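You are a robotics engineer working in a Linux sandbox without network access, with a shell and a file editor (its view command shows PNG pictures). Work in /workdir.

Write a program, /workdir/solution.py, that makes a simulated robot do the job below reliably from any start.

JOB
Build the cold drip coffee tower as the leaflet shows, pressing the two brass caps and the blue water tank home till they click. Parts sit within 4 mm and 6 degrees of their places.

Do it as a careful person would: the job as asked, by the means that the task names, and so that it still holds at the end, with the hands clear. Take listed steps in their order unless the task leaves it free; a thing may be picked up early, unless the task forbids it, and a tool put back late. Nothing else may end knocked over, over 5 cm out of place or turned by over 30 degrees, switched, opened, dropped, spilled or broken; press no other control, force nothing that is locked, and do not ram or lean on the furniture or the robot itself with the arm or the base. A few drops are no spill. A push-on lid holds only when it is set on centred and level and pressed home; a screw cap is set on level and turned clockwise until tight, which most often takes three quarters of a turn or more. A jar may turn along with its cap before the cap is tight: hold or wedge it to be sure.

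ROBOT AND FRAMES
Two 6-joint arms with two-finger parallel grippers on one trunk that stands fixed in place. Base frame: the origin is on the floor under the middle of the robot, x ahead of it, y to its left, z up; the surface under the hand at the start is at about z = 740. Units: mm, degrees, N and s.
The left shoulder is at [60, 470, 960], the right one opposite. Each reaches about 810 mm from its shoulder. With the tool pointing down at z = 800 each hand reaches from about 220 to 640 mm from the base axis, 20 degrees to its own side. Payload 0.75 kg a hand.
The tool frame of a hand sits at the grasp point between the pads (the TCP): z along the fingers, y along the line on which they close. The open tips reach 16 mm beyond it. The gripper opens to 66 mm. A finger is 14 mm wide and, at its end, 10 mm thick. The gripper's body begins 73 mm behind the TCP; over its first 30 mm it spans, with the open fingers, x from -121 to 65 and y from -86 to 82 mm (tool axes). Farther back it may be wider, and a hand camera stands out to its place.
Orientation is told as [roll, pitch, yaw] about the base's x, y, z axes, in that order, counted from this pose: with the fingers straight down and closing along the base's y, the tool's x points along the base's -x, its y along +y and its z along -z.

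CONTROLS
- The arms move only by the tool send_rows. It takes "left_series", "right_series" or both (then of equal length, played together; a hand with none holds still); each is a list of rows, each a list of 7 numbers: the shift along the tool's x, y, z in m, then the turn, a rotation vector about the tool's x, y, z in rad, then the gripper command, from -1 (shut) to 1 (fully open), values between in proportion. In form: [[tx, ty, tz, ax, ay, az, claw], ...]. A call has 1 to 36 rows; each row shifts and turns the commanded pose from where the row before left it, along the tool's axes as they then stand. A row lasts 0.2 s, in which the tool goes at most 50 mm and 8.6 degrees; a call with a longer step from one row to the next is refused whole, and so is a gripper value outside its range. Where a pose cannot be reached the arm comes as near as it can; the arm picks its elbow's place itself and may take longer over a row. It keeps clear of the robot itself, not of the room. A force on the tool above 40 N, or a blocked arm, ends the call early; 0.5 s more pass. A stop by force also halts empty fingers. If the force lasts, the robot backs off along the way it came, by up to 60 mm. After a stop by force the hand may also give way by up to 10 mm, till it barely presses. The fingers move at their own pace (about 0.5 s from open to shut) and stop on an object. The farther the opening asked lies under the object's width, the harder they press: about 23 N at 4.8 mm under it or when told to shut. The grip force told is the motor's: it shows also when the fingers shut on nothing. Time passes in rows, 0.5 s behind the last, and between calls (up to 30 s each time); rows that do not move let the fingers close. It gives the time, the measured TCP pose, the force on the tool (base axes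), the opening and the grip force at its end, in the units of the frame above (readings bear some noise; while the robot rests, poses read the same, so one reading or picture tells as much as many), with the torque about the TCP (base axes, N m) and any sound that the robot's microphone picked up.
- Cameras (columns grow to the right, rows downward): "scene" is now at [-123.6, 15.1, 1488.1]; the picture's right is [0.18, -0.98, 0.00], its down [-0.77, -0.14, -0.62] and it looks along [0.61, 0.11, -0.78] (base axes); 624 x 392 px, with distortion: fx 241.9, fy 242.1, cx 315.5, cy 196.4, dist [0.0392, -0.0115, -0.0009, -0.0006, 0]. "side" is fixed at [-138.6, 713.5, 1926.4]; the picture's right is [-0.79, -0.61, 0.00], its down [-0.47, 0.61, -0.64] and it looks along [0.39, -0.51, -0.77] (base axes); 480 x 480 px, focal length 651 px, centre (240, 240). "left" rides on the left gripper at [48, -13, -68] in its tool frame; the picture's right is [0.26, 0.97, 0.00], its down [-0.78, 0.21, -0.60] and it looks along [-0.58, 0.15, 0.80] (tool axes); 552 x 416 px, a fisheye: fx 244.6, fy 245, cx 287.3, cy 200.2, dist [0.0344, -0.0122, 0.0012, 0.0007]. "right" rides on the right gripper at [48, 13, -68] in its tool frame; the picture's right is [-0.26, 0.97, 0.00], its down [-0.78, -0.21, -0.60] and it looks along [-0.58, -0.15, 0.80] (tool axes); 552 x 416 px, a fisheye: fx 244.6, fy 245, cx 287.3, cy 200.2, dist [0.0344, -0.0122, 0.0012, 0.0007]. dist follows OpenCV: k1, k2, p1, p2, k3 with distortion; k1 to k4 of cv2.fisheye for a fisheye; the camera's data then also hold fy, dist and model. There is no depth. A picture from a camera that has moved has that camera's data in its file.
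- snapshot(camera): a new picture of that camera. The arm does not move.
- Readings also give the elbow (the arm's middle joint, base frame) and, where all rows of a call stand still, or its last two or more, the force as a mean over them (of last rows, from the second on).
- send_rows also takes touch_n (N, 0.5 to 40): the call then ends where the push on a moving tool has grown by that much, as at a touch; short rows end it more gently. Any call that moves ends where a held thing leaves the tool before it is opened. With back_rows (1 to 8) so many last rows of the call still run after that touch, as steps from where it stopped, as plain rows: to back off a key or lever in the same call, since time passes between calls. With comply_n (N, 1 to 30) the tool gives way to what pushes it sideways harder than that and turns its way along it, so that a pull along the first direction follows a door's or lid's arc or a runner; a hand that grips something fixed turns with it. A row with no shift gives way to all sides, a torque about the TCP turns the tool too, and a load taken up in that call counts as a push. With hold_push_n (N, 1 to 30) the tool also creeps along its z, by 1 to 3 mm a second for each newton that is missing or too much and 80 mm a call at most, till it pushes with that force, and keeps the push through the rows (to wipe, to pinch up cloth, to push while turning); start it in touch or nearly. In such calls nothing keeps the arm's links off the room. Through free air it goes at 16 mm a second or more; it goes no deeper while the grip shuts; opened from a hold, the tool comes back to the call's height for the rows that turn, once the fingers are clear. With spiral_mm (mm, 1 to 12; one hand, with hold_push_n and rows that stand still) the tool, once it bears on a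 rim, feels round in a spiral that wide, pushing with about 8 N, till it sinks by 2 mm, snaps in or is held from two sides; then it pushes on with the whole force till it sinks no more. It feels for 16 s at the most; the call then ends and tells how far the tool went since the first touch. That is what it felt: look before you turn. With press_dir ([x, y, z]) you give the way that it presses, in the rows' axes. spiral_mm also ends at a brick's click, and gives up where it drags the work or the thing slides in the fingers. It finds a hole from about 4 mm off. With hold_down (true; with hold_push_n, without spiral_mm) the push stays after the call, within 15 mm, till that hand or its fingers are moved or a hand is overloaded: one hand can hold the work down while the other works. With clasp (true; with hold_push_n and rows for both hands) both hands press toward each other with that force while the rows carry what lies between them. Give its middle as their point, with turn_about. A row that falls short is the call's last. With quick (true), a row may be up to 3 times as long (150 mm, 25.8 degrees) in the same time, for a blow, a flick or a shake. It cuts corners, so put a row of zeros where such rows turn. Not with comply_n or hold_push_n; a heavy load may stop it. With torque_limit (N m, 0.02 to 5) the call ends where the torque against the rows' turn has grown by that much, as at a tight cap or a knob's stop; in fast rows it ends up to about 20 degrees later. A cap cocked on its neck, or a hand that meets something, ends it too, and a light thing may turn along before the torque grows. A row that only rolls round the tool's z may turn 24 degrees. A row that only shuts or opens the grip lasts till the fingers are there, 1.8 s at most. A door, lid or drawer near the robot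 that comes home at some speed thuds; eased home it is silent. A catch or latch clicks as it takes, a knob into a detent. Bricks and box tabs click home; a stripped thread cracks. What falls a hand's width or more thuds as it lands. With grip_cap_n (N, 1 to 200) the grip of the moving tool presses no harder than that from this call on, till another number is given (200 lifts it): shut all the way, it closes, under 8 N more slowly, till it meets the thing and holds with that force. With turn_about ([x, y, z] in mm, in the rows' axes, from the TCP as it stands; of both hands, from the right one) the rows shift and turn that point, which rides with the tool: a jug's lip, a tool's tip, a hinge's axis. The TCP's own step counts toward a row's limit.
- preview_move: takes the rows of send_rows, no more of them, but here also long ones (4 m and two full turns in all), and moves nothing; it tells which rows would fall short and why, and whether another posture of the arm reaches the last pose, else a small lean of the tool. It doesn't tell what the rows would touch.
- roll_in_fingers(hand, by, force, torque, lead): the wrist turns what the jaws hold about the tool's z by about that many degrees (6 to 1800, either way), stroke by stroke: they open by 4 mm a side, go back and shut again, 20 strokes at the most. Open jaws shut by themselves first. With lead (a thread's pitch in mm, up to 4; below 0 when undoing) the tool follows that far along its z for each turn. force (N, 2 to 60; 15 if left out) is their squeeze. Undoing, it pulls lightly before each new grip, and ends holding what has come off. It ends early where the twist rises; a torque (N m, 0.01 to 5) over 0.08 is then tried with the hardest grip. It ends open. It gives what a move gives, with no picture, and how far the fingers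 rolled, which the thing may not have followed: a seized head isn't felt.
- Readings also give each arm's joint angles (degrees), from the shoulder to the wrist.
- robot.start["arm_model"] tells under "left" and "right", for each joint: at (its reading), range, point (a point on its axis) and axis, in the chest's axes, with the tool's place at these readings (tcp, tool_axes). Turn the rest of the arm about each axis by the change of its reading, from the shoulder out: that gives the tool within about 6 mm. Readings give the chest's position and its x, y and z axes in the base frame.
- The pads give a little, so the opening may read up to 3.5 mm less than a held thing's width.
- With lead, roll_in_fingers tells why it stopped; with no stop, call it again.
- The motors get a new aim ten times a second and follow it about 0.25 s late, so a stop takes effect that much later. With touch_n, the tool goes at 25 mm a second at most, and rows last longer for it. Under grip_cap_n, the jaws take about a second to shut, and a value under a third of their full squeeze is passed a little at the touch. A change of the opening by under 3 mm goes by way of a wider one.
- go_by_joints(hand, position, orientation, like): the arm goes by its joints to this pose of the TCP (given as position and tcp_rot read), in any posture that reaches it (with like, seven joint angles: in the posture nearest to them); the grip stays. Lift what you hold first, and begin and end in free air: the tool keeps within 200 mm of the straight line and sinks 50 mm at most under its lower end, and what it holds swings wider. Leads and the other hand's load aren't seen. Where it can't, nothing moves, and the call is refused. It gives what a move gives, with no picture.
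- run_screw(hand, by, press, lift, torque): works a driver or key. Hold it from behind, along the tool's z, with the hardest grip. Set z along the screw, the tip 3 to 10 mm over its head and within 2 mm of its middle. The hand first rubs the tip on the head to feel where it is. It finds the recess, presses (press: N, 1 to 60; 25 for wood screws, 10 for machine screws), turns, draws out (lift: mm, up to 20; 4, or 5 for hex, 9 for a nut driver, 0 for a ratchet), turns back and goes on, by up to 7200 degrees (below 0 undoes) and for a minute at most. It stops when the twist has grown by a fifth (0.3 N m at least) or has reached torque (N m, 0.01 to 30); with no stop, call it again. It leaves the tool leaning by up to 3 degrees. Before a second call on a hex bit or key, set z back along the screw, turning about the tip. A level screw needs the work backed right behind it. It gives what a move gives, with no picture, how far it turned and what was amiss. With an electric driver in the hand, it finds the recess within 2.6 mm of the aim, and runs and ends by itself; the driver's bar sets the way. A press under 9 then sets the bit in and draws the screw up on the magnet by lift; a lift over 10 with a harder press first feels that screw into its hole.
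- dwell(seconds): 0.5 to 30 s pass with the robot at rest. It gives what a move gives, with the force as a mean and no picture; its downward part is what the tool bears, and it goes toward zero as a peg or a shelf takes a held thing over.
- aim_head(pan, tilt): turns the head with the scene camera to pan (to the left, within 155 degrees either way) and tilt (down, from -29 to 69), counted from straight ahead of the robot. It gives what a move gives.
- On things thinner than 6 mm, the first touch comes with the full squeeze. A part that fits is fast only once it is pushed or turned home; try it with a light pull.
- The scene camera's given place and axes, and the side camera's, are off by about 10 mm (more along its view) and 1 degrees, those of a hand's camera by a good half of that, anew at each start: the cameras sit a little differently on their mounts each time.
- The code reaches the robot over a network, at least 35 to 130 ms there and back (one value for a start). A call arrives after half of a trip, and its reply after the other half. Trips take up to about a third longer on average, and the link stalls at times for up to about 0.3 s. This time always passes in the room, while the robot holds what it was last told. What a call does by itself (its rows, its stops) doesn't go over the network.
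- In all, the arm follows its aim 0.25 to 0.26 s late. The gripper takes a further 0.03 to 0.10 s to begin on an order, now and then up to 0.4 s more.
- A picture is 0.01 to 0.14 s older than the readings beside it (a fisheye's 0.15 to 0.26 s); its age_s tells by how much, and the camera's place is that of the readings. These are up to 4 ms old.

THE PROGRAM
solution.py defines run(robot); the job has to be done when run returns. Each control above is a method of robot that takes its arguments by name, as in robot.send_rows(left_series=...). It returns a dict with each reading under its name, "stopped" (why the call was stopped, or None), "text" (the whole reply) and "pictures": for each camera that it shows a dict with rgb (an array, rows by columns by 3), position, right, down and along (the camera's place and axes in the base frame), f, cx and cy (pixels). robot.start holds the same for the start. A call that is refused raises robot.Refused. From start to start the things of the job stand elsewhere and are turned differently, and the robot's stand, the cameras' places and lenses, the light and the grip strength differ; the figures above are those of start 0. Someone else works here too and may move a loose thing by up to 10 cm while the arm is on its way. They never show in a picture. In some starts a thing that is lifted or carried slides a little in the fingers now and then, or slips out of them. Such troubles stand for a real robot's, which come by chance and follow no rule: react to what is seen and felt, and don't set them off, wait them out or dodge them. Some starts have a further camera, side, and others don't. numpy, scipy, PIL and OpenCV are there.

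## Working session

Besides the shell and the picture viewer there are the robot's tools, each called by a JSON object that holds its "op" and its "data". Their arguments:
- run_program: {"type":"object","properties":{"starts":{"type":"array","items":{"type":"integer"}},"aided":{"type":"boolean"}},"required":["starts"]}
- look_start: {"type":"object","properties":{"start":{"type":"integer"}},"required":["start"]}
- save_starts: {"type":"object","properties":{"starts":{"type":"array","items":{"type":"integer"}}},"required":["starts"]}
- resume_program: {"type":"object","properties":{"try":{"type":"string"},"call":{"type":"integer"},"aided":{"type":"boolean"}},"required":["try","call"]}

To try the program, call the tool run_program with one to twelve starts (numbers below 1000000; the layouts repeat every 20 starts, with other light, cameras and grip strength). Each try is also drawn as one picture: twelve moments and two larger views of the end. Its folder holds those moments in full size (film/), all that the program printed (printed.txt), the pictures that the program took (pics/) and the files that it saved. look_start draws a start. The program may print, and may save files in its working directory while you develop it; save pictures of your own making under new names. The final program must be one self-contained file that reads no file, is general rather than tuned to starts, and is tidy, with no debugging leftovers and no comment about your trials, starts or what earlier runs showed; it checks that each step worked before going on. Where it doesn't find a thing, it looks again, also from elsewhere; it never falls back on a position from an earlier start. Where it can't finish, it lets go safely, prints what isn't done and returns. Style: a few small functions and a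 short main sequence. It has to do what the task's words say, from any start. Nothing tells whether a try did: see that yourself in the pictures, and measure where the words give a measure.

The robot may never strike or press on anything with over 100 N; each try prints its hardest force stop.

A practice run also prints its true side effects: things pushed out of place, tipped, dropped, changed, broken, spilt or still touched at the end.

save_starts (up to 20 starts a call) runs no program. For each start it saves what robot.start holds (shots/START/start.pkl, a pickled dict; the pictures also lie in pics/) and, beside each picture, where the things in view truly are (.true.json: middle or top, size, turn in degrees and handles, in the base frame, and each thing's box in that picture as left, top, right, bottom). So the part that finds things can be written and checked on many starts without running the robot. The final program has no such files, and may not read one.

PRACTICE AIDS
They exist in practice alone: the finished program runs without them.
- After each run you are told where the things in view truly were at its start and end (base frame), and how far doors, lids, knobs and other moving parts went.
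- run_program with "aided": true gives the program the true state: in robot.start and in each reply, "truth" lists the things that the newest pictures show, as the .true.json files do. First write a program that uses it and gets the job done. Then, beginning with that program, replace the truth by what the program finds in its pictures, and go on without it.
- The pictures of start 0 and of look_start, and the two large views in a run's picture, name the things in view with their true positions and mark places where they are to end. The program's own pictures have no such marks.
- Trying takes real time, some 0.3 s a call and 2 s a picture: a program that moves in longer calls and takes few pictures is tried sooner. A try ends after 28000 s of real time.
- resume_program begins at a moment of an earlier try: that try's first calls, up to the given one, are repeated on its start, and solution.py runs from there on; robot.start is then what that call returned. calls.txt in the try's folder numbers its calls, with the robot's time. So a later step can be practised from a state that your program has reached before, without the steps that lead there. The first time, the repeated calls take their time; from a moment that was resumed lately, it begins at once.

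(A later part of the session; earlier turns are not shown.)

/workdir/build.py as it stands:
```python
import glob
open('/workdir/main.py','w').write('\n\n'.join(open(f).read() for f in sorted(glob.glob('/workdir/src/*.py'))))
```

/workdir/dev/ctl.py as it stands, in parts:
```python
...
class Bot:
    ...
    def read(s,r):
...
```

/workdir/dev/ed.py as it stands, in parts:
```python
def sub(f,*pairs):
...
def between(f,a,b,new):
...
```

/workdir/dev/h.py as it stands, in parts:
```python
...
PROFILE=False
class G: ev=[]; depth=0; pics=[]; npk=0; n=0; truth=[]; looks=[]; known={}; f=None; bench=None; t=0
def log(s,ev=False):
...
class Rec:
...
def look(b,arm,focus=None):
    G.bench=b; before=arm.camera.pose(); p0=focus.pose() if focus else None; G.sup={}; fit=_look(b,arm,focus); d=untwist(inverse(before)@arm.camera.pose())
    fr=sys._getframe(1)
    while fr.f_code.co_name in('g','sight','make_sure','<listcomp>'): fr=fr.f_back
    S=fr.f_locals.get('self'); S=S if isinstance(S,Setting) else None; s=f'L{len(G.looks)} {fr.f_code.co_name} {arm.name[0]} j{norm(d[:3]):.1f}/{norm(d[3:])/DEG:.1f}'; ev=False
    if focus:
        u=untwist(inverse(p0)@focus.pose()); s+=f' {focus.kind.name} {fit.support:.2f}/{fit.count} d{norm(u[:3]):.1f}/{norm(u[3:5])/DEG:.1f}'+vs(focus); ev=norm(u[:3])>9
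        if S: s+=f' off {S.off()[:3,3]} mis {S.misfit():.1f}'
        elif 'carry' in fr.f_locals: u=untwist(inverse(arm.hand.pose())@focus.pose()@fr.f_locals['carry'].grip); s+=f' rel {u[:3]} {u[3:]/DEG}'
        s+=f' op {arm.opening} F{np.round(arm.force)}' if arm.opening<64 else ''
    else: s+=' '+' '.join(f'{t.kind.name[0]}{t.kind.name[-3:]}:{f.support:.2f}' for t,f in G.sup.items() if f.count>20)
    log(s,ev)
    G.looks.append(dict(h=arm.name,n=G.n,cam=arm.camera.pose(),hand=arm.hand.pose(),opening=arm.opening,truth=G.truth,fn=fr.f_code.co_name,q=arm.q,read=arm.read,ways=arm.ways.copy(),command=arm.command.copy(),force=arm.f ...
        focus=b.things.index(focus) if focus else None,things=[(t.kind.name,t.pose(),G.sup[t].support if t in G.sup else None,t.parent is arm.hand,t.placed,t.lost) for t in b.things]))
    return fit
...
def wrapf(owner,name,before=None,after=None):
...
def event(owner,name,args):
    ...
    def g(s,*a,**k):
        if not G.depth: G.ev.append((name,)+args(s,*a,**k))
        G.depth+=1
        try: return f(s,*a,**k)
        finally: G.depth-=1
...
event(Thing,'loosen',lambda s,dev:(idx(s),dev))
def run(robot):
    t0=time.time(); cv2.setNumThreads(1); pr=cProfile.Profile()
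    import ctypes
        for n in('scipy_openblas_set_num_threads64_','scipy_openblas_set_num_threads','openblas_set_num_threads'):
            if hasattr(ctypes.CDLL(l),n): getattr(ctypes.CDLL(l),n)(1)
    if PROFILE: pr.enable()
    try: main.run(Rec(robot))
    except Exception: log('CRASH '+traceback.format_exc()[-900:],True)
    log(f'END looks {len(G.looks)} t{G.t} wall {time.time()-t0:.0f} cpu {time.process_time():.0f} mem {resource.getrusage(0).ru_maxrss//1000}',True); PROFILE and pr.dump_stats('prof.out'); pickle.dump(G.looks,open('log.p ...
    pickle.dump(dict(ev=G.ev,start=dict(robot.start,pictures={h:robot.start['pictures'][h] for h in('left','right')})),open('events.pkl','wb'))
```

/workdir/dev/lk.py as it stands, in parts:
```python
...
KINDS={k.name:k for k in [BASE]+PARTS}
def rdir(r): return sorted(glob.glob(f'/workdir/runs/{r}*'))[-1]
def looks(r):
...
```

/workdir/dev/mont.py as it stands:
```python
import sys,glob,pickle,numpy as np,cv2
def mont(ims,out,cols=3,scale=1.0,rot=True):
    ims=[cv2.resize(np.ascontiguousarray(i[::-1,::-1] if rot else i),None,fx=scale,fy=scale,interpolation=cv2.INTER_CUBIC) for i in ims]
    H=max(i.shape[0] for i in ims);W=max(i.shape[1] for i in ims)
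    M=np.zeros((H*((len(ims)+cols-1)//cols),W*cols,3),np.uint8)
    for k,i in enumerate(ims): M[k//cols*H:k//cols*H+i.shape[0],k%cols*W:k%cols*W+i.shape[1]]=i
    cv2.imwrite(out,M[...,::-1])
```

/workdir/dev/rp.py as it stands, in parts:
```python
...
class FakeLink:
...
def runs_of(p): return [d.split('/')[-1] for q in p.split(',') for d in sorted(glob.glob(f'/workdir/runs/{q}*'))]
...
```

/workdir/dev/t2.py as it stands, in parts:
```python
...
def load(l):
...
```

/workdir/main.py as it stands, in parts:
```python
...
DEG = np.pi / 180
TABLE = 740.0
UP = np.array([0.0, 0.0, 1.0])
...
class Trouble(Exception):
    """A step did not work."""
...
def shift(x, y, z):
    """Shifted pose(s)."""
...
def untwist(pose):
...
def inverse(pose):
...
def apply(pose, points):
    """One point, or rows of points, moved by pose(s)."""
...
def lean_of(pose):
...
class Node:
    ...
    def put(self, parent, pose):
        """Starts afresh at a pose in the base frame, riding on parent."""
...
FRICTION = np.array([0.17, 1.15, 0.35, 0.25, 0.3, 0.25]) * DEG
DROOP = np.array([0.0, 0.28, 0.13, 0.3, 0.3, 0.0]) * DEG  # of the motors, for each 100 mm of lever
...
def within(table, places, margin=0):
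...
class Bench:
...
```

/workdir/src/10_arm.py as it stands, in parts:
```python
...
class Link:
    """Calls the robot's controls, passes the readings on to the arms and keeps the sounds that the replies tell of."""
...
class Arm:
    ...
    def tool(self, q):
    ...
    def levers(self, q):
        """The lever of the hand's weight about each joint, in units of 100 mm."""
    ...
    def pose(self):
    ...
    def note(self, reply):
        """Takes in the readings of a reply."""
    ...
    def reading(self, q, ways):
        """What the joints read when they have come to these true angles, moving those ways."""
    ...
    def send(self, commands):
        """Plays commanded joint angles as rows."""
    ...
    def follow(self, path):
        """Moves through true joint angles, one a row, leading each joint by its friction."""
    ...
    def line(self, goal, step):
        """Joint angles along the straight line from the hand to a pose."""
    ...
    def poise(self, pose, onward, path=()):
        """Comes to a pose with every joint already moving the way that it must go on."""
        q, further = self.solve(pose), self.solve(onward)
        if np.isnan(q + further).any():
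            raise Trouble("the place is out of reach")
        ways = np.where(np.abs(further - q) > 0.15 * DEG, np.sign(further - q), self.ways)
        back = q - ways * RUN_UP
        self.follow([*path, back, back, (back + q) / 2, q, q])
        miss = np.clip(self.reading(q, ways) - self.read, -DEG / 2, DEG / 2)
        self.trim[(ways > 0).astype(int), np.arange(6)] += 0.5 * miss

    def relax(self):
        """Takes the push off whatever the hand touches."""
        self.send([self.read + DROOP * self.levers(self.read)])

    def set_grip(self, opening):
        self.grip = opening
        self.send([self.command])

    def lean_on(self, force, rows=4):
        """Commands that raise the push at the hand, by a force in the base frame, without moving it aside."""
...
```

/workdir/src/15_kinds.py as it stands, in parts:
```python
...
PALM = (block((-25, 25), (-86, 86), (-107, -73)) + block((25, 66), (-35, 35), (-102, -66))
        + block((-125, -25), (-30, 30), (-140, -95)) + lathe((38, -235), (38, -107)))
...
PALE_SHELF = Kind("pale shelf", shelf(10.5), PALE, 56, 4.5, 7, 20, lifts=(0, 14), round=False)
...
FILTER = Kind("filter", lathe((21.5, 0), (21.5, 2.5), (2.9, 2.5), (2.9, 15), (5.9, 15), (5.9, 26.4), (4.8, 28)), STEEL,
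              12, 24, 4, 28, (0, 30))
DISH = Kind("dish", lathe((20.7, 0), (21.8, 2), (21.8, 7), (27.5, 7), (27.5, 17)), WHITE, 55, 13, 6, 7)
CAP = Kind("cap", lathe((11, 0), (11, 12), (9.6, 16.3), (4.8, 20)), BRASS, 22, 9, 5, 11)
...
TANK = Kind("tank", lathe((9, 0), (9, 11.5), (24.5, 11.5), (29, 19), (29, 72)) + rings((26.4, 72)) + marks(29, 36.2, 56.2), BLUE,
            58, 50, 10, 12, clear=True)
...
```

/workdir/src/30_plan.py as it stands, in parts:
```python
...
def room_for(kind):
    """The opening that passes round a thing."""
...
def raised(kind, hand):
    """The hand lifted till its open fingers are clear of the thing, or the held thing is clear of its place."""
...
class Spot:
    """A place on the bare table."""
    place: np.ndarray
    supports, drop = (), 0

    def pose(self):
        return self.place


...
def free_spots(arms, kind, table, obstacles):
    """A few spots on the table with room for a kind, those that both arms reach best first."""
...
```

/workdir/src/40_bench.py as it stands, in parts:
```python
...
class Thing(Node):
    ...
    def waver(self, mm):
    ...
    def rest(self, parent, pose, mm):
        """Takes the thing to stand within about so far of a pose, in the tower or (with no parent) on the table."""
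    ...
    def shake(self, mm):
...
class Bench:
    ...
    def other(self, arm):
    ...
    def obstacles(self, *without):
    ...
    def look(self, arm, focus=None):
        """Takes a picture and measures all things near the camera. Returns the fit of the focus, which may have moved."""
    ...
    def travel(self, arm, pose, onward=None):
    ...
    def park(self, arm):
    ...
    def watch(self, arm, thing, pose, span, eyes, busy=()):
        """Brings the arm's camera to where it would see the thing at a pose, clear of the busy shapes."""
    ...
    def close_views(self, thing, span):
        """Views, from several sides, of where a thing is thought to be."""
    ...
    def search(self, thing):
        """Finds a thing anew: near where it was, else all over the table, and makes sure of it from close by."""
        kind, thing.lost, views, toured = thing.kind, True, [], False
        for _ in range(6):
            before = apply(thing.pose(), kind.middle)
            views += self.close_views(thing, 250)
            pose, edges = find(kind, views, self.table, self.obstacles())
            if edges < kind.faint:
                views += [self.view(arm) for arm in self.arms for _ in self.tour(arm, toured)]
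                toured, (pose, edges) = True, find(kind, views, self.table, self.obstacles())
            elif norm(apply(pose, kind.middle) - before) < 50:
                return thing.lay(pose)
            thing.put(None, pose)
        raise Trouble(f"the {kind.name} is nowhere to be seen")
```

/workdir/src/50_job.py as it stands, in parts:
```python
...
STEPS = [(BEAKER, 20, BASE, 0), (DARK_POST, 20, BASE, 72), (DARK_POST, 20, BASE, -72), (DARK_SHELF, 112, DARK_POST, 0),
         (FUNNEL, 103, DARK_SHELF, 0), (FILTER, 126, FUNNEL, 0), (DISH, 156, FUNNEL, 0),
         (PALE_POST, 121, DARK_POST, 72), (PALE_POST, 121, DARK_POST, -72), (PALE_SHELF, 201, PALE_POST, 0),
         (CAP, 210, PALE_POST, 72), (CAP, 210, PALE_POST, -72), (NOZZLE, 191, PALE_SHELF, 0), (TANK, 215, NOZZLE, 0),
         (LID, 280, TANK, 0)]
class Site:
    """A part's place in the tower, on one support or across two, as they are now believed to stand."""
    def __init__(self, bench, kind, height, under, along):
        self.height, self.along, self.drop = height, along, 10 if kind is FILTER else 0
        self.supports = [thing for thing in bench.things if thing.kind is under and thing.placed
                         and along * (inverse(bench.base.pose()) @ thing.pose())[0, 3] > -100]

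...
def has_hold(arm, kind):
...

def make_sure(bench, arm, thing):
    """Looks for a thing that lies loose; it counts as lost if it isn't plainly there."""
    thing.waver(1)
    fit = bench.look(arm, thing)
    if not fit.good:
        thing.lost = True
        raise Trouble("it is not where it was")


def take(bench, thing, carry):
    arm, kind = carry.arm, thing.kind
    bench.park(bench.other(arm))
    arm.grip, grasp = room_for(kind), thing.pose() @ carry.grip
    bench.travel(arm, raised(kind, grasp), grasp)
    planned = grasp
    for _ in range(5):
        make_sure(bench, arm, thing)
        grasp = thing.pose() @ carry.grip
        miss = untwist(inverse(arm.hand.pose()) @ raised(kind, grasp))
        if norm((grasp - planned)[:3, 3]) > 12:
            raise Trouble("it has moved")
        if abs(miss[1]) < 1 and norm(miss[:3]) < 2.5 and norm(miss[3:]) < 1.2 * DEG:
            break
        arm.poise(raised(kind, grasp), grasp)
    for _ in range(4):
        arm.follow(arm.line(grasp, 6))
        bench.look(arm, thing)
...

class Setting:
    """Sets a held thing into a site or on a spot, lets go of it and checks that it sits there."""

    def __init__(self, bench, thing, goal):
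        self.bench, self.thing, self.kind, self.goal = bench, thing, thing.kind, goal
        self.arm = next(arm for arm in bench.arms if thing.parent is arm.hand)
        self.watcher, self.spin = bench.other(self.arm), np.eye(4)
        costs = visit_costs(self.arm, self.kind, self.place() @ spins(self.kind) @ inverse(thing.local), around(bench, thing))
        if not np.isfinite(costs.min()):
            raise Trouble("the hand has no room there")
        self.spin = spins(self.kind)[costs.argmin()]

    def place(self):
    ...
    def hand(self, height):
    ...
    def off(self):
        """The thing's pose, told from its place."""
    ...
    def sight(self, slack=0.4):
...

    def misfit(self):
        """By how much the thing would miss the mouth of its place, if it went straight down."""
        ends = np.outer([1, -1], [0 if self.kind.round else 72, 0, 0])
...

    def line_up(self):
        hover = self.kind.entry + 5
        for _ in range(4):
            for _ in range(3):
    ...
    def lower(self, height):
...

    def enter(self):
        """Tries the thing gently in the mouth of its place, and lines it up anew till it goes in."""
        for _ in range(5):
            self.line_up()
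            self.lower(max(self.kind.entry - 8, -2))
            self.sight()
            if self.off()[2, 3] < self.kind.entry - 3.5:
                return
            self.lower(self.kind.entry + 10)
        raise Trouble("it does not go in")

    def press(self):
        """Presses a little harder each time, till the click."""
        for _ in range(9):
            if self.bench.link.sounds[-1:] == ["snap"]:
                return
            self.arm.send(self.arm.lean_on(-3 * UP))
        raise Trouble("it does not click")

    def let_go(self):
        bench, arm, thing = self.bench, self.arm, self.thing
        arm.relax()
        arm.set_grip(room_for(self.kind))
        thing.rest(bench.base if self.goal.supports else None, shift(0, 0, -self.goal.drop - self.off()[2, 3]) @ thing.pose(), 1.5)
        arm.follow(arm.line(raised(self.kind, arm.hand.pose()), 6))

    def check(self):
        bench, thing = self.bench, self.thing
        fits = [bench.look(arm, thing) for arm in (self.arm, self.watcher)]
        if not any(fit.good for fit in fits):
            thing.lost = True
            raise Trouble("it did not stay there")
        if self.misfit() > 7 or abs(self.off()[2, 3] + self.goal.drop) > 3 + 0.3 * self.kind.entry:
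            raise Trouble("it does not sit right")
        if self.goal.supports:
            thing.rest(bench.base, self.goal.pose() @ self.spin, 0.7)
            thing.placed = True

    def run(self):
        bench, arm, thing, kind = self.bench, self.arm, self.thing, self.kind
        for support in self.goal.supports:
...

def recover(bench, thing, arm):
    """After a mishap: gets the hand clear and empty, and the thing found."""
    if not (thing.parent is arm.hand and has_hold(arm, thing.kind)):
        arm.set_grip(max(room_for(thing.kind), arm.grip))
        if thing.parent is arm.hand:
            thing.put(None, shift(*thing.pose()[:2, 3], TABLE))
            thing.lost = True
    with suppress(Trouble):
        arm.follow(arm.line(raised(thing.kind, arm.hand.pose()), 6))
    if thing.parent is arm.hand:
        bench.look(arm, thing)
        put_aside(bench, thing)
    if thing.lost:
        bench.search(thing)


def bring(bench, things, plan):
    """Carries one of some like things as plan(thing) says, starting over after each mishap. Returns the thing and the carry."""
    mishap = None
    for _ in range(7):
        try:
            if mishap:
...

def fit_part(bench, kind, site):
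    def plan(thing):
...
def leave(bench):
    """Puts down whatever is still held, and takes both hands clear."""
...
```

View /workdir/v/a.png

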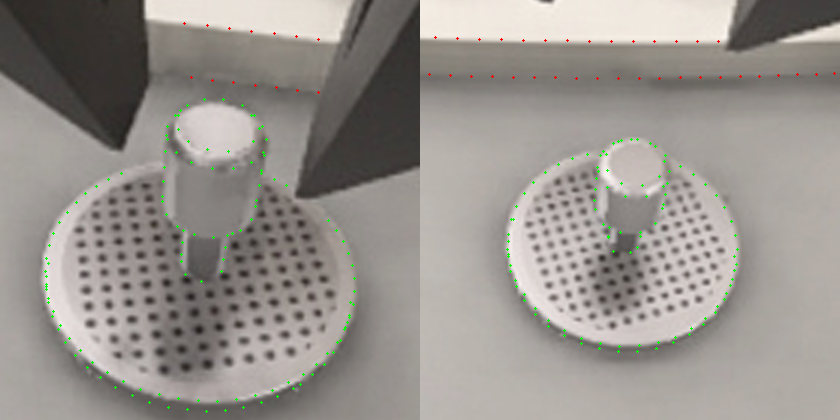

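```bash
cd /workdir/dev; export OPENBLAS_NUM_THREADS=1; cat > q7.py <<'E'
from rp import *
rows=[]
for r in runs_of('023'):
    E=pickle.load(open(rdir(r)+'/events.pkl','rb')); main.Link=lambda robot:FakeLink(E['start']); b=Bench(None); A={a.name:a for a in b.arms}; last={}
    for e in E['ev']:
        if e[0]!='note': continue
        a=A[e[1]]; before=a.read.copy(); a.note(e[2]); cmd=e[4]
        if e[1] in last and norm(cmd-last[e[1]])>1e-6:
            rows.append(dict(r=r+e[1],read=a.read.copy(),d=a.read-before,ways=e[3],cmd=cmd,dc=cmd-last[e[1]],lev=a.levers(a.read),grip=e[5],z=a.tool(a.read)[2,3],dp=(a.tool(a.read)-a.tool(before))[:3,3],F=a.force))
        last[e[1]]=cmd
pickle.dump(rows,open('../v/moves.pkl','wb')); print(len(rows))
E
python3 q7.py; cat > q8.py <<'E'
from lk import *
R=pickle.load(open('../v/moves.pkl','rb')); np.set_printoptions(precision=2)
g=lambda k,S:np.array([x[k] for x in S])
for name,S in (('poise',[x for x in R if norm(x['dp'])<12 and x['grip']>0 and norm(x['dc'])<3*DEG]),('descent',[x for x in R if x['grip']>0 and -70<x['dp'][2]<-20 and norm(x['dp'][:2])<12]),('lift',[x for x in R if 70>x['dp'][2]>20 and norm(x['dp'][:2])<12]),('far',[x for x in R if norm(x['dp'])>100])):
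    res=(g('cmd',S)-g('read',S)-DROOP*g('lev',S)-g('ways',S)*FRICTION)/DEG; W=g('ways',S); D=g('d',S)/DEG; print(name,len(S))
    for j in range(6):
        s=''
        for w in(1,-1):
            m=(W[:,j]==w)&((abs(D[:,j])>.3)|(name=='poise'))
            if m.sum()<8: continue
            X=np.c_[np.ones(m.sum()),g('lev',S)[m,j]]; c=np.linalg.lstsq(X,res[m,j],rcond=None)[0]
            ids=g('r',S)[m]; within=np.concatenate([res[m,j][ids==i]-res[m,j][ids==i].mean() for i in set(ids)])
            s+=f' | w{w:+d} n{m.sum()} mean {res[m,j].mean():.2f} sd {res[m,j].std():.2f} within {within.std():.2f} lev {c} sd {(res[m,j]-X@c).std():.2f}'
        print(j,s)
E
python3 q8.py
```

```text
2126
poise 179
0  | w+1 n96 mean -0.00 sd 0.16 within 0.11 lev [-0.  0.] sd 0.16 | w-1 n83 mean -0.02 sd 0.16 within 0.12 lev [-0.02  0.  ] sd 0.16
1  | w+1 n170 mean -0.22 sd 0.35 within 0.26 lev [-0.44 -0.05] sd 0.34 | w-1 n9 mean -0.19 sd 0.27 within 0.11 lev [2.58 0.48] sd 0.19
2  | w+1 n139 mean 0.14 sd 0.54 within 0.33 lev [-0.48 -0.23] sd 0.53 | w-1 n40 mean 0.03 sd 0.43 within 0.16 lev [-0.61 -0.24] sd 0.40
3  | w+1 n87 mean 0.04 sd 0.37 within 0.29 lev [0.01 0.34] sd 0.37 | w-1 n92 mean 0.06 sd 0.28 within 0.25 lev [0.11 0.4 ] sd 0.28
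4  | w+1 n8 mean 0.08 sd 0.23 within 0.10 lev [-0.14 -0.71] sd 0.17 | w-1 n171 mean 0.06 sd 0.38 within 0.27 lev [0.09 0.23] sd 0.38
5  | w+1 n95 mean -0.05 sd 0.39 within 0.32 lev [-0.05  0.  ] sd 0.39 | w-1 n84 mean -0.06 sd 0.41 within 0.31 lev [-0.06  0.  ] sd 0.41
descent 101
0  | w+1 n20 mean -0.05 sd 0.21 within 0.11 lev [-0.05  0.  ] sd 0.21 | w-1 n16 mean 0.04 sd 0.11 within 0.03 lev [0.04 0.  ] sd 0.11
1  | w+1 n101 mean -0.10 sd 0.29 within 0.21 lev [-0.53 -0.09] sd 0.28
2  | w+1 n81 mean 0.10 sd 0.46 within 0.30 lev [-0.56 -0.26] sd 0.44 | w-1 n8 mean 0.04 sd 0.31 within 0.09 lev [0.47 0.17] sd 0.29
3  | w+1 n34 mean 0.08 sd 0.49 within 0.36 lev [ 0.14 -0.43] sd 0.49 | w-1 n43 mean 0.09 sd 0.39 within 0.31 lev [0.17 0.51] sd 0.38
4  | w-1 n101 mean -0.03 sd 0.33 within 0.24 lev [-0.01  0.12] sd 0.33
5  | w+1 n50 mean -0.09 sd 0.41 within 0.33 lev [-0.09  0.  ] sd 0.41 | w-1 n38 mean -0.04 sd 0.48 within 0.33 lev [-0.04  0.  ] sd 0.48
lift 207
0 
1  | w+1 n29 mean -0.20 sd 0.55 within 0.30 lev [-1.56 -0.26] sd 0.52 | w-1 n168 mean -0.15 sd 0.35 within 0.28 lev [0.43 0.11] sd 0.33
2  | w+1 n10 mean -0.19 sd 0.45 within 0.12 lev [-1.05 -0.3 ] sd 0.39 | w-1 n191 mean -0.04 sd 0.65 within 0.48 lev [0.38 0.14] sd 0.65
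3  | w+1 n76 mean -0.24 sd 0.29 within 0.22 lev [-0.25 -0.06] sd 0.29 | w-1 n60 mean 0.29 sd 0.25 within 0.18 lev [0.29 0.  ] sd 0.25
4  | w+1 n207 mean -0.08 sd 0.42 within 0.32 lev [-0.13 -0.23] sd 0.42
5  | w+1 n92 mean -0.15 sd 0.31 within 0.19 lev [-0.15  0.  ] sd 0.31 | w-1 n89 mean 0.19 sd 0.40 within 0.26 lev [0.19 0.  ] sd 0.40
far 832
0  | w+1 n430 mean 0.33 sd 3.20 within 3.14 lev [0.33 0.  ] sd 3.20 | w-1 n400 mean -0.05 sd 1.26 within 1.24 lev [-0.05  0.  ] sd 1.26
1  | w+1 n472 mean 0.68 sd 2.93 within 2.89 lev [0.9  0.05] sd 2.93 | w-1 n358 mean 0.20 sd 1.45 within 1.42 lev [0.86 0.19] sd 1.43
2  | w+1 n510 mean 0.05 sd 2.89 within 2.86 lev [1.31 0.43] sd 2.89 | w-1 n316 mean -0.01 sd 1.70 within 1.62 lev [0.49 0.17] sd 1.70
3  | w+1 n395 mean 0.35 sd 3.21 within 3.14 lev [0.24 1.37] sd 3.20 | w-1 n412 mean -0.32 sd 3.46 within 3.41 lev [0.01 2.91] sd 3.42
4  | w+1 n346 mean -0.11 sd 0.37 within 0.31 lev [-0.11  0.04] sd 0.37 | w-1 n486 mean -0.53 sd 2.41 within 2.37 lev [-0.57 -0.26] sd 2.41
5  | w+1 n423 mean 1.30 sd 14.54 within 14.31 lev [1.3 0. ] sd 14.54 | w-1 n395 mean -0.48 sd 11.43 within 11.24 lev [-0.48  0.  ] sd 11.43
```

```bash
cd /workdir/dev; export OPENBLAS_NUM_THREADS=1; cat > q9.py <<'E'
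from rp import *
M=[]; seq=[]
for r in runs_of(sys.argv[1]):
    was=False; cur=None
    for L in looks(r):
        low=False
        if L['focus'] is not None:
            k,p,_,held=L['things'][L['focus']][:4]; K=KINDS[k]; d=(apply(L['hand'],[2,0,16-K.depth])-apply(p,[0,0,K.pinch]))
            low=norm(d)<14 and not held and L['opening']>K.width+4
        if low and not was: M.append(d@L['hand'][:3,:3]); seq.append([k])
        if low: seq[-1].append(round(float(norm(d)),1))
        was=low
M=np.array(M); print(len(M),M.mean(0),M.std(0),np.percentile(norm(M,axis=1),[50,75,90,95,100])); print([s for s in seq if len(s)>2])
E
python3 q9.py 023
```

```text
101 [-0.5  0.  -0.8] [1.6 1.4 1.3] [2.  2.7 3.7 5.1 7.9]
[['dark post', 5.1, 2.6], ['dark post', 3.6, 6.3, 7.5, 6.9], ['funnel', 3.5, 2.3], ['pale post', 5.9, 5.2, 3.0], ['beaker', 5.0, 3.3, 1.0], ['dish', 3.3, 1.8], ['pale shelf', 3.9, 3.3, 1.5], ['nozzle', 3.7, 1.6], ['tank', 3.5, 2.1], ['dish', 4.6, 3.2, 5.3, 3.1], ['beaker', 3.7, 2.9], ['lid', 7.4, 1.0], ['beaker', 3.0, 3.1, 2.2], ['pale post', 3.5, 3.8, 6.5, 6.8], ['cap', 3.3, 5.7, 5.0, 1.9], ['cap', 7.6, 3.5, 9.8], ['lid', 7.9, 7.2, 7.1, 6.7], ['dark post', 5.9, 4.2, 1.1]]
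```

```bash
cd /workdir/dev; export OPENBLAS_NUM_THREADS=1; cp -r ../src ../src_023; cat > e1.py <<'E'
from ed import *
sub('src/15_kinds.py',("""              12, 24, 4, 28, (0, 30))""","""              12, 23, 5.5, 20, (0, 30))"""))
sub('src/10_arm.py',("""        self.follow([*path, back, back, (back + q) / 2, q, q])
        miss = np.clip(self.reading(q, ways) - self.read, -DEG / 2, DEG / 2)
        self.trim[(ways > 0).astype(int), np.arange(6)] += 0.5 * miss
""","""        self.follow([*path, back, back, (back + q) / 2, q, q])
        self.learn(q)

    def learn(self, q):
        \"\"\"Corrects the commands' lead by what the joints have missed these true angles.\"\"\"
        miss = np.clip(self.reading(q, self.ways) - self.read, -DEG / 2, DEG / 2)
        self.trim[(self.ways > 0).astype(int), np.arange(6)] += 0.5 * miss

    def lift(self, kind):
        self.follow(self.line(raised(kind, self.hand.pose()), 6))
"""))
sub('src/30_plan.py',("""    place: np.ndarray
    supports, drop = (), 0
""","""    place: np.ndarray
    drop: float = 0
    supports = ()
"""))
sub('src/40_bench.py',("""        for _ in range(6):
            before = apply(thing.pose(), kind.middle)
            views += self.close_views(thing, 250)
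""","""        for _ in range(5):
            before = apply(thing.pose(), kind.middle)
            views = views[-19:] + self.close_views(thing, 250)
"""))
sub('src/50_job.py',("10 if kind is FILTER else 0","17 if kind is FILTER else 0"))
between('src/50_job.py','def make_sure','class Setting','''def come_over(bench, thing, carry):
    """Lines the open hand up above a thing, and returns the pose for gripping it."""
    arm, planned = carry.arm, thing.pose() @ carry.grip
    for _ in range(5):
        thing.waver(1)
        thing.lost = not bench.look(arm, thing).good
        grasp = thing.pose() @ carry.grip
        if thing.lost or norm((grasp - planned)[:3, 3]) > 12:
            raise Trouble("it is not where it was")
        miss = untwist(inverse(arm.hand.pose()) @ raised(thing.kind, grasp))
        if abs(miss[1]) < 1 and norm(miss[:3]) < 2.5 and norm(miss[3:]) < 1.2 * DEG:
            break
        arm.poise(raised(thing.kind, grasp), grasp)
    return grasp


def take(bench, thing, carry):
    arm, kind = carry.arm, thing.kind
    bench.park(bench.other(arm))
    arm.grip, grasp = room_for(kind), thing.pose() @ carry.grip
    bench.travel(arm, raised(kind, grasp), grasp)
    for leeway in (4, 4.5, 5):
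        path = arm.line(come_over(bench, thing, carry), 6)
        arm.follow(path)
        arm.learn(path[-1])
        bench.look(arm, thing)
        grasp = thing.pose() @ carry.grip
        if norm((grasp - arm.hand.pose())[:3, 3]) < leeway:
            break
        arm.lift(kind)
        arm.poise(raised(kind, grasp), grasp)
    else:
        raise Trouble("the hand did not come down on it")
    arm.set_grip(0)
    if not has_hold(arm, kind):
        raise Trouble("the fingers did not get hold of it")
    thing.grasp(arm)
    arm.lift(kind)
    bench.look(arm, thing)


''')
between('src/50_job.py','    def misfit','    def line_up','''    def ends(self):
        """How far the thing's two ends are from their places."""
        ends = np.outer([1, -1], [0 if self.kind.round else 72, 0, 0])
        return apply(self.off(), ends) - ends

    def misfit(self):
        """By how much the thing would miss the mouth of its place, if it went straight down."""
        return norm(self.ends()[:, :2], axis=1).max() + max(lean_of(self.off()) / DEG - 1, 0)

    def clicked(self):
        return self.bench.link.sounds[-1:] == ["snap"]

''')
between('src/50_job.py','    def enter','def fit_part','''    def enter(self):
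        """Tries the thing gently in the mouth of its place, and lines it up anew till it goes in."""
        for _ in range(5):
            self.line_up()
            self.lower(max(self.kind.entry - 8, 5 if self.snaps else -2))
            self.sight()
            if self.ends()[:, 2].max() < self.kind.entry - 3:
                return
            self.lower(self.kind.entry + 10)
        raise Trouble("it does not go in")

    def seat(self):
        """Lowers the thing all the way. Where it catches on a ledge, eases it up and tries a little to one side."""
        for attempt in range(10):
            self.lower(-3)
            if self.snaps:
                self.press()
            self.sight(0.8)
            gap = self.ends()[:, 2].max()
            if gap < 4 or self.clicked():
                return
            aside = 0.4 * np.sqrt(attempt) * np.exp(2.4j * attempt)
            self.arm.follow(self.arm.line(shift(aside.real, aside.imag, 0) @ self.hand(gap + 4), 2.5))
        raise Trouble("it does not go down")

    def press(self):
        """Presses a little harder each time, till the click or till it must be home."""
        for _ in range(9):
            if self.clicked() or self.arm.force[2] > 22 or norm(self.arm.force) > 30:
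                return
            self.arm.send(self.arm.lean_on(-2.5 * UP))

    def let_go(self):
        bench, arm, thing = self.bench, self.arm, self.thing
        arm.relax()
        arm.set_grip(room_for(self.kind))
        thing.rest(bench.base if self.goal.supports else None, shift(0, 0, -self.goal.drop - self.off()[2, 3]) @ thing.pose(), 1.5)
        arm.lift(self.kind)

    def check(self):
        bench, thing = self.bench, self.thing
        fits = [bench.look(arm, thing) for arm in (self.arm, self.watcher)]
        thing.lost = not (self.clicked() or any(fit.good for fit in fits))
        if thing.lost:
            raise Trouble("it did not stay there")
        if self.goal.supports:
            if not self.clicked() and (self.misfit() > 7 or abs(self.off()[2, 3] + self.goal.drop) > 3 + 0.3 * self.kind.entry):
                raise Trouble("it does not sit right")
            thing.rest(bench.base, self.goal.pose() @ self.spin, 0.7)
            thing.placed = True

    def run(self):
        bench, arm, thing, kind = self.bench, self.arm, self.thing, self.kind
        for support in self.goal.supports:
            support.shake(0.4 * (support is not bench.base))
        bench.travel(arm, self.hand(kind.entry + 25), self.hand(0))
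        with suppress(Trouble):
            bench.watch(self.watcher, thing, self.place(), 130, [arm.camera.pose()[:3, 3]],
                        [(PALM, self.hand(0)), (PALM, raised(kind, self.hand(0)))])
        self.sight(1)
        bench.link.sounds.clear()
        self.enter()
        self.seat()
        self.let_go()
        self.check()


def put_aside(bench, thing):
    for drop, spot in product((0, 5, 15), free_spots(bench.arms, thing.kind, bench.table, bench.obstacles(thing))):
        try:
            setting = Setting(bench, thing, Spot(spot.place, drop))
        except Trouble:
            continue
        return setting.run()
    raise Trouble("there is nowhere to put it down")


def recover(bench, thing, arm):
    """After a mishap: gets the hand clear and empty."""
    if not (thing.parent is arm.hand and has_hold(arm, thing.kind)):
        arm.set_grip(max(room_for(thing.kind), arm.grip))
        if thing.parent is arm.hand:
            thing.put(None, shift(*thing.pose()[:2, 3], TABLE))
            thing.lost = True
    with suppress(Trouble):
        arm.lift(thing.kind)
    if thing.parent is arm.hand:
        bench.look(arm, thing)
        put_aside(bench, thing)


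def bring(bench, things, plan):
    """Carries one of some like things as plan(thing) says, starting over after each mishap. Returns the thing."""
    for _ in range(7):
        for thing in things:
            if thing.lost:
                bench.search(thing)
        thing, carry = min(((thing, plan(thing)) for thing in things), key=lambda pair: pair[1].cost)
        if not carry.arm:
            break
        try:
            take(bench, thing, carry)
            Setting(bench, thing, carry.goal).run()
            return thing
        except Trouble as mishap:
            print(f"{thing.kind.name}: {mishap}")
            clear_up(bench, thing, carry.arm)
    raise Trouble(f"the {things[0].kind.name} could not be brought to its place")


''')
between('src/50_job.py','def recover','def bring','''def recover(bench, thing, arm):
    """After a mishap: gets the hand clear and empty."""
    for _ in range(4):
        try:
            if not (thing.parent is arm.hand and has_hold(arm, thing.kind)):
                arm.set_grip(max(room_for(thing.kind), arm.grip))
                if thing.parent is arm.hand:
                    thing.put(None, shift(*thing.pose()[:2, 3], TABLE))
                    thing.lost = True
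            with suppress(Trouble):
                arm.lift(thing.kind)
            if thing.parent is arm.hand:
                bench.look(arm, thing)
                put_aside(bench, thing)
            return
        except Trouble as mishap:
            print(f"{thing.kind.name}: {mishap}")
    raise Trouble(f"the {thing.kind.name} could not be put down")


''')
sub('src/50_job.py',("clear_up(","recover("),("""        self.watcher, self.spin = bench.other(self.arm), np.eye(4)
""","""        self.watcher, self.spin, self.snaps = bench.other(self.arm), np.eye(4), self.kind in (CAP, TANK) and goal.supports
"""))
sub('dev/h.py',("    G.bench=b; before=arm.camera.pose();","    G.bench=b; G.notes=[]; before=arm.camera.pose();"),
("G.looks.append(dict(h=arm.name,","G.looks.append(dict(notes=G.notes,h=arm.name,"),
("        if not G.depth: G.ev.append((name,)+args(s,*a,**k))\n","        if not G.depth: G.ev.append((name,)+args(s,*a,**k))\n        elif name=='note': G.notes.append((name,)+args(s,*a,**k))\n"),
("class G: ev=[];","class G: notes=[]; ev=[];"),
("('g','sight','make_sure','<listcomp>')","('g','sight','<listcomp>')"),
("def run(robot):\n","""class P(pickle.Pickler):
    def persistent_id(s,o): return o.name if isinstance(o,Kind) else 'link' if isinstance(o,Link) else 'pic' if isinstance(o,Picture) else None
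def checkpoint(b,what,obj=None):
    with open(f'ck{G.n}_{what}.pkl','wb') as f: P(f).dump((b,obj))
def restore(robot,path):
    link=Link(robot)
    class U(pickle.Unpickler):
        def persistent_load(s,i): return link if i=='link' else None if i=='pic' else KINDS[i]
    b,obj=U(open(path,'rb')).load(); link.arms=b.arms; G.bench=b; return b,obj
wrapf(main,'fit_part',lambda b,k,s:checkpoint(b,k.name.replace(' ','')))
wrapf(Setting,'enter',lambda s:s.kind in(PALE_SHELF,CAP,TANK,FILTER) and checkpoint(s.bench,'enter'+s.kind.name.replace(' ',''),s))
def finish(b):
    steps=STEPS[sum(t.placed for t in b.things)-1:]
    try:
        while steps: main.fit_part(b,steps[0][0],Site(b,*steps[0])); steps=steps[1:]
    except Trouble as t: log(f'PRINT Not done {t}',True)
    main.leave(b)
def run(robot,job=None):
"""),("try: main.run(Rec(robot))","try: (job or main.run)(Rec(robot))"))
E
python3 e1.py && cd .. && python3 build.py && cat solution.py && python3 - <<'E'
import sys; sys.path[:0]=['/workdir/dev']
import os; os.chdir('/tmp')
import h, pickle
st=pickle.load(open('/workdir/runs/023_start220/events.pkl','rb'))['start']
class R:
    start=st; Refused=Exception
    def go_by_joints(s,**k): return dict(st,text='')
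h.G.bench=b=h.Bench(R()); b.things.append(h.Thing(b.belief,h.BASE)); h.checkpoint(b,'x'); c,_=h.restore(R(),'ck0_x.pkl'); c.belief.nudges[0](h.np.ones(6)); print(c.arms[0].offset,b.arms[0].offset,c.things[0].kind is h.BASE)
E
```

```text
import sys; sys.path[:0]=['/workdir/dev','/workdir']
from h import run
[1. 1. 1. 1. 1. 1.] [0. 0. 0. 0. 0. 0.] True
```

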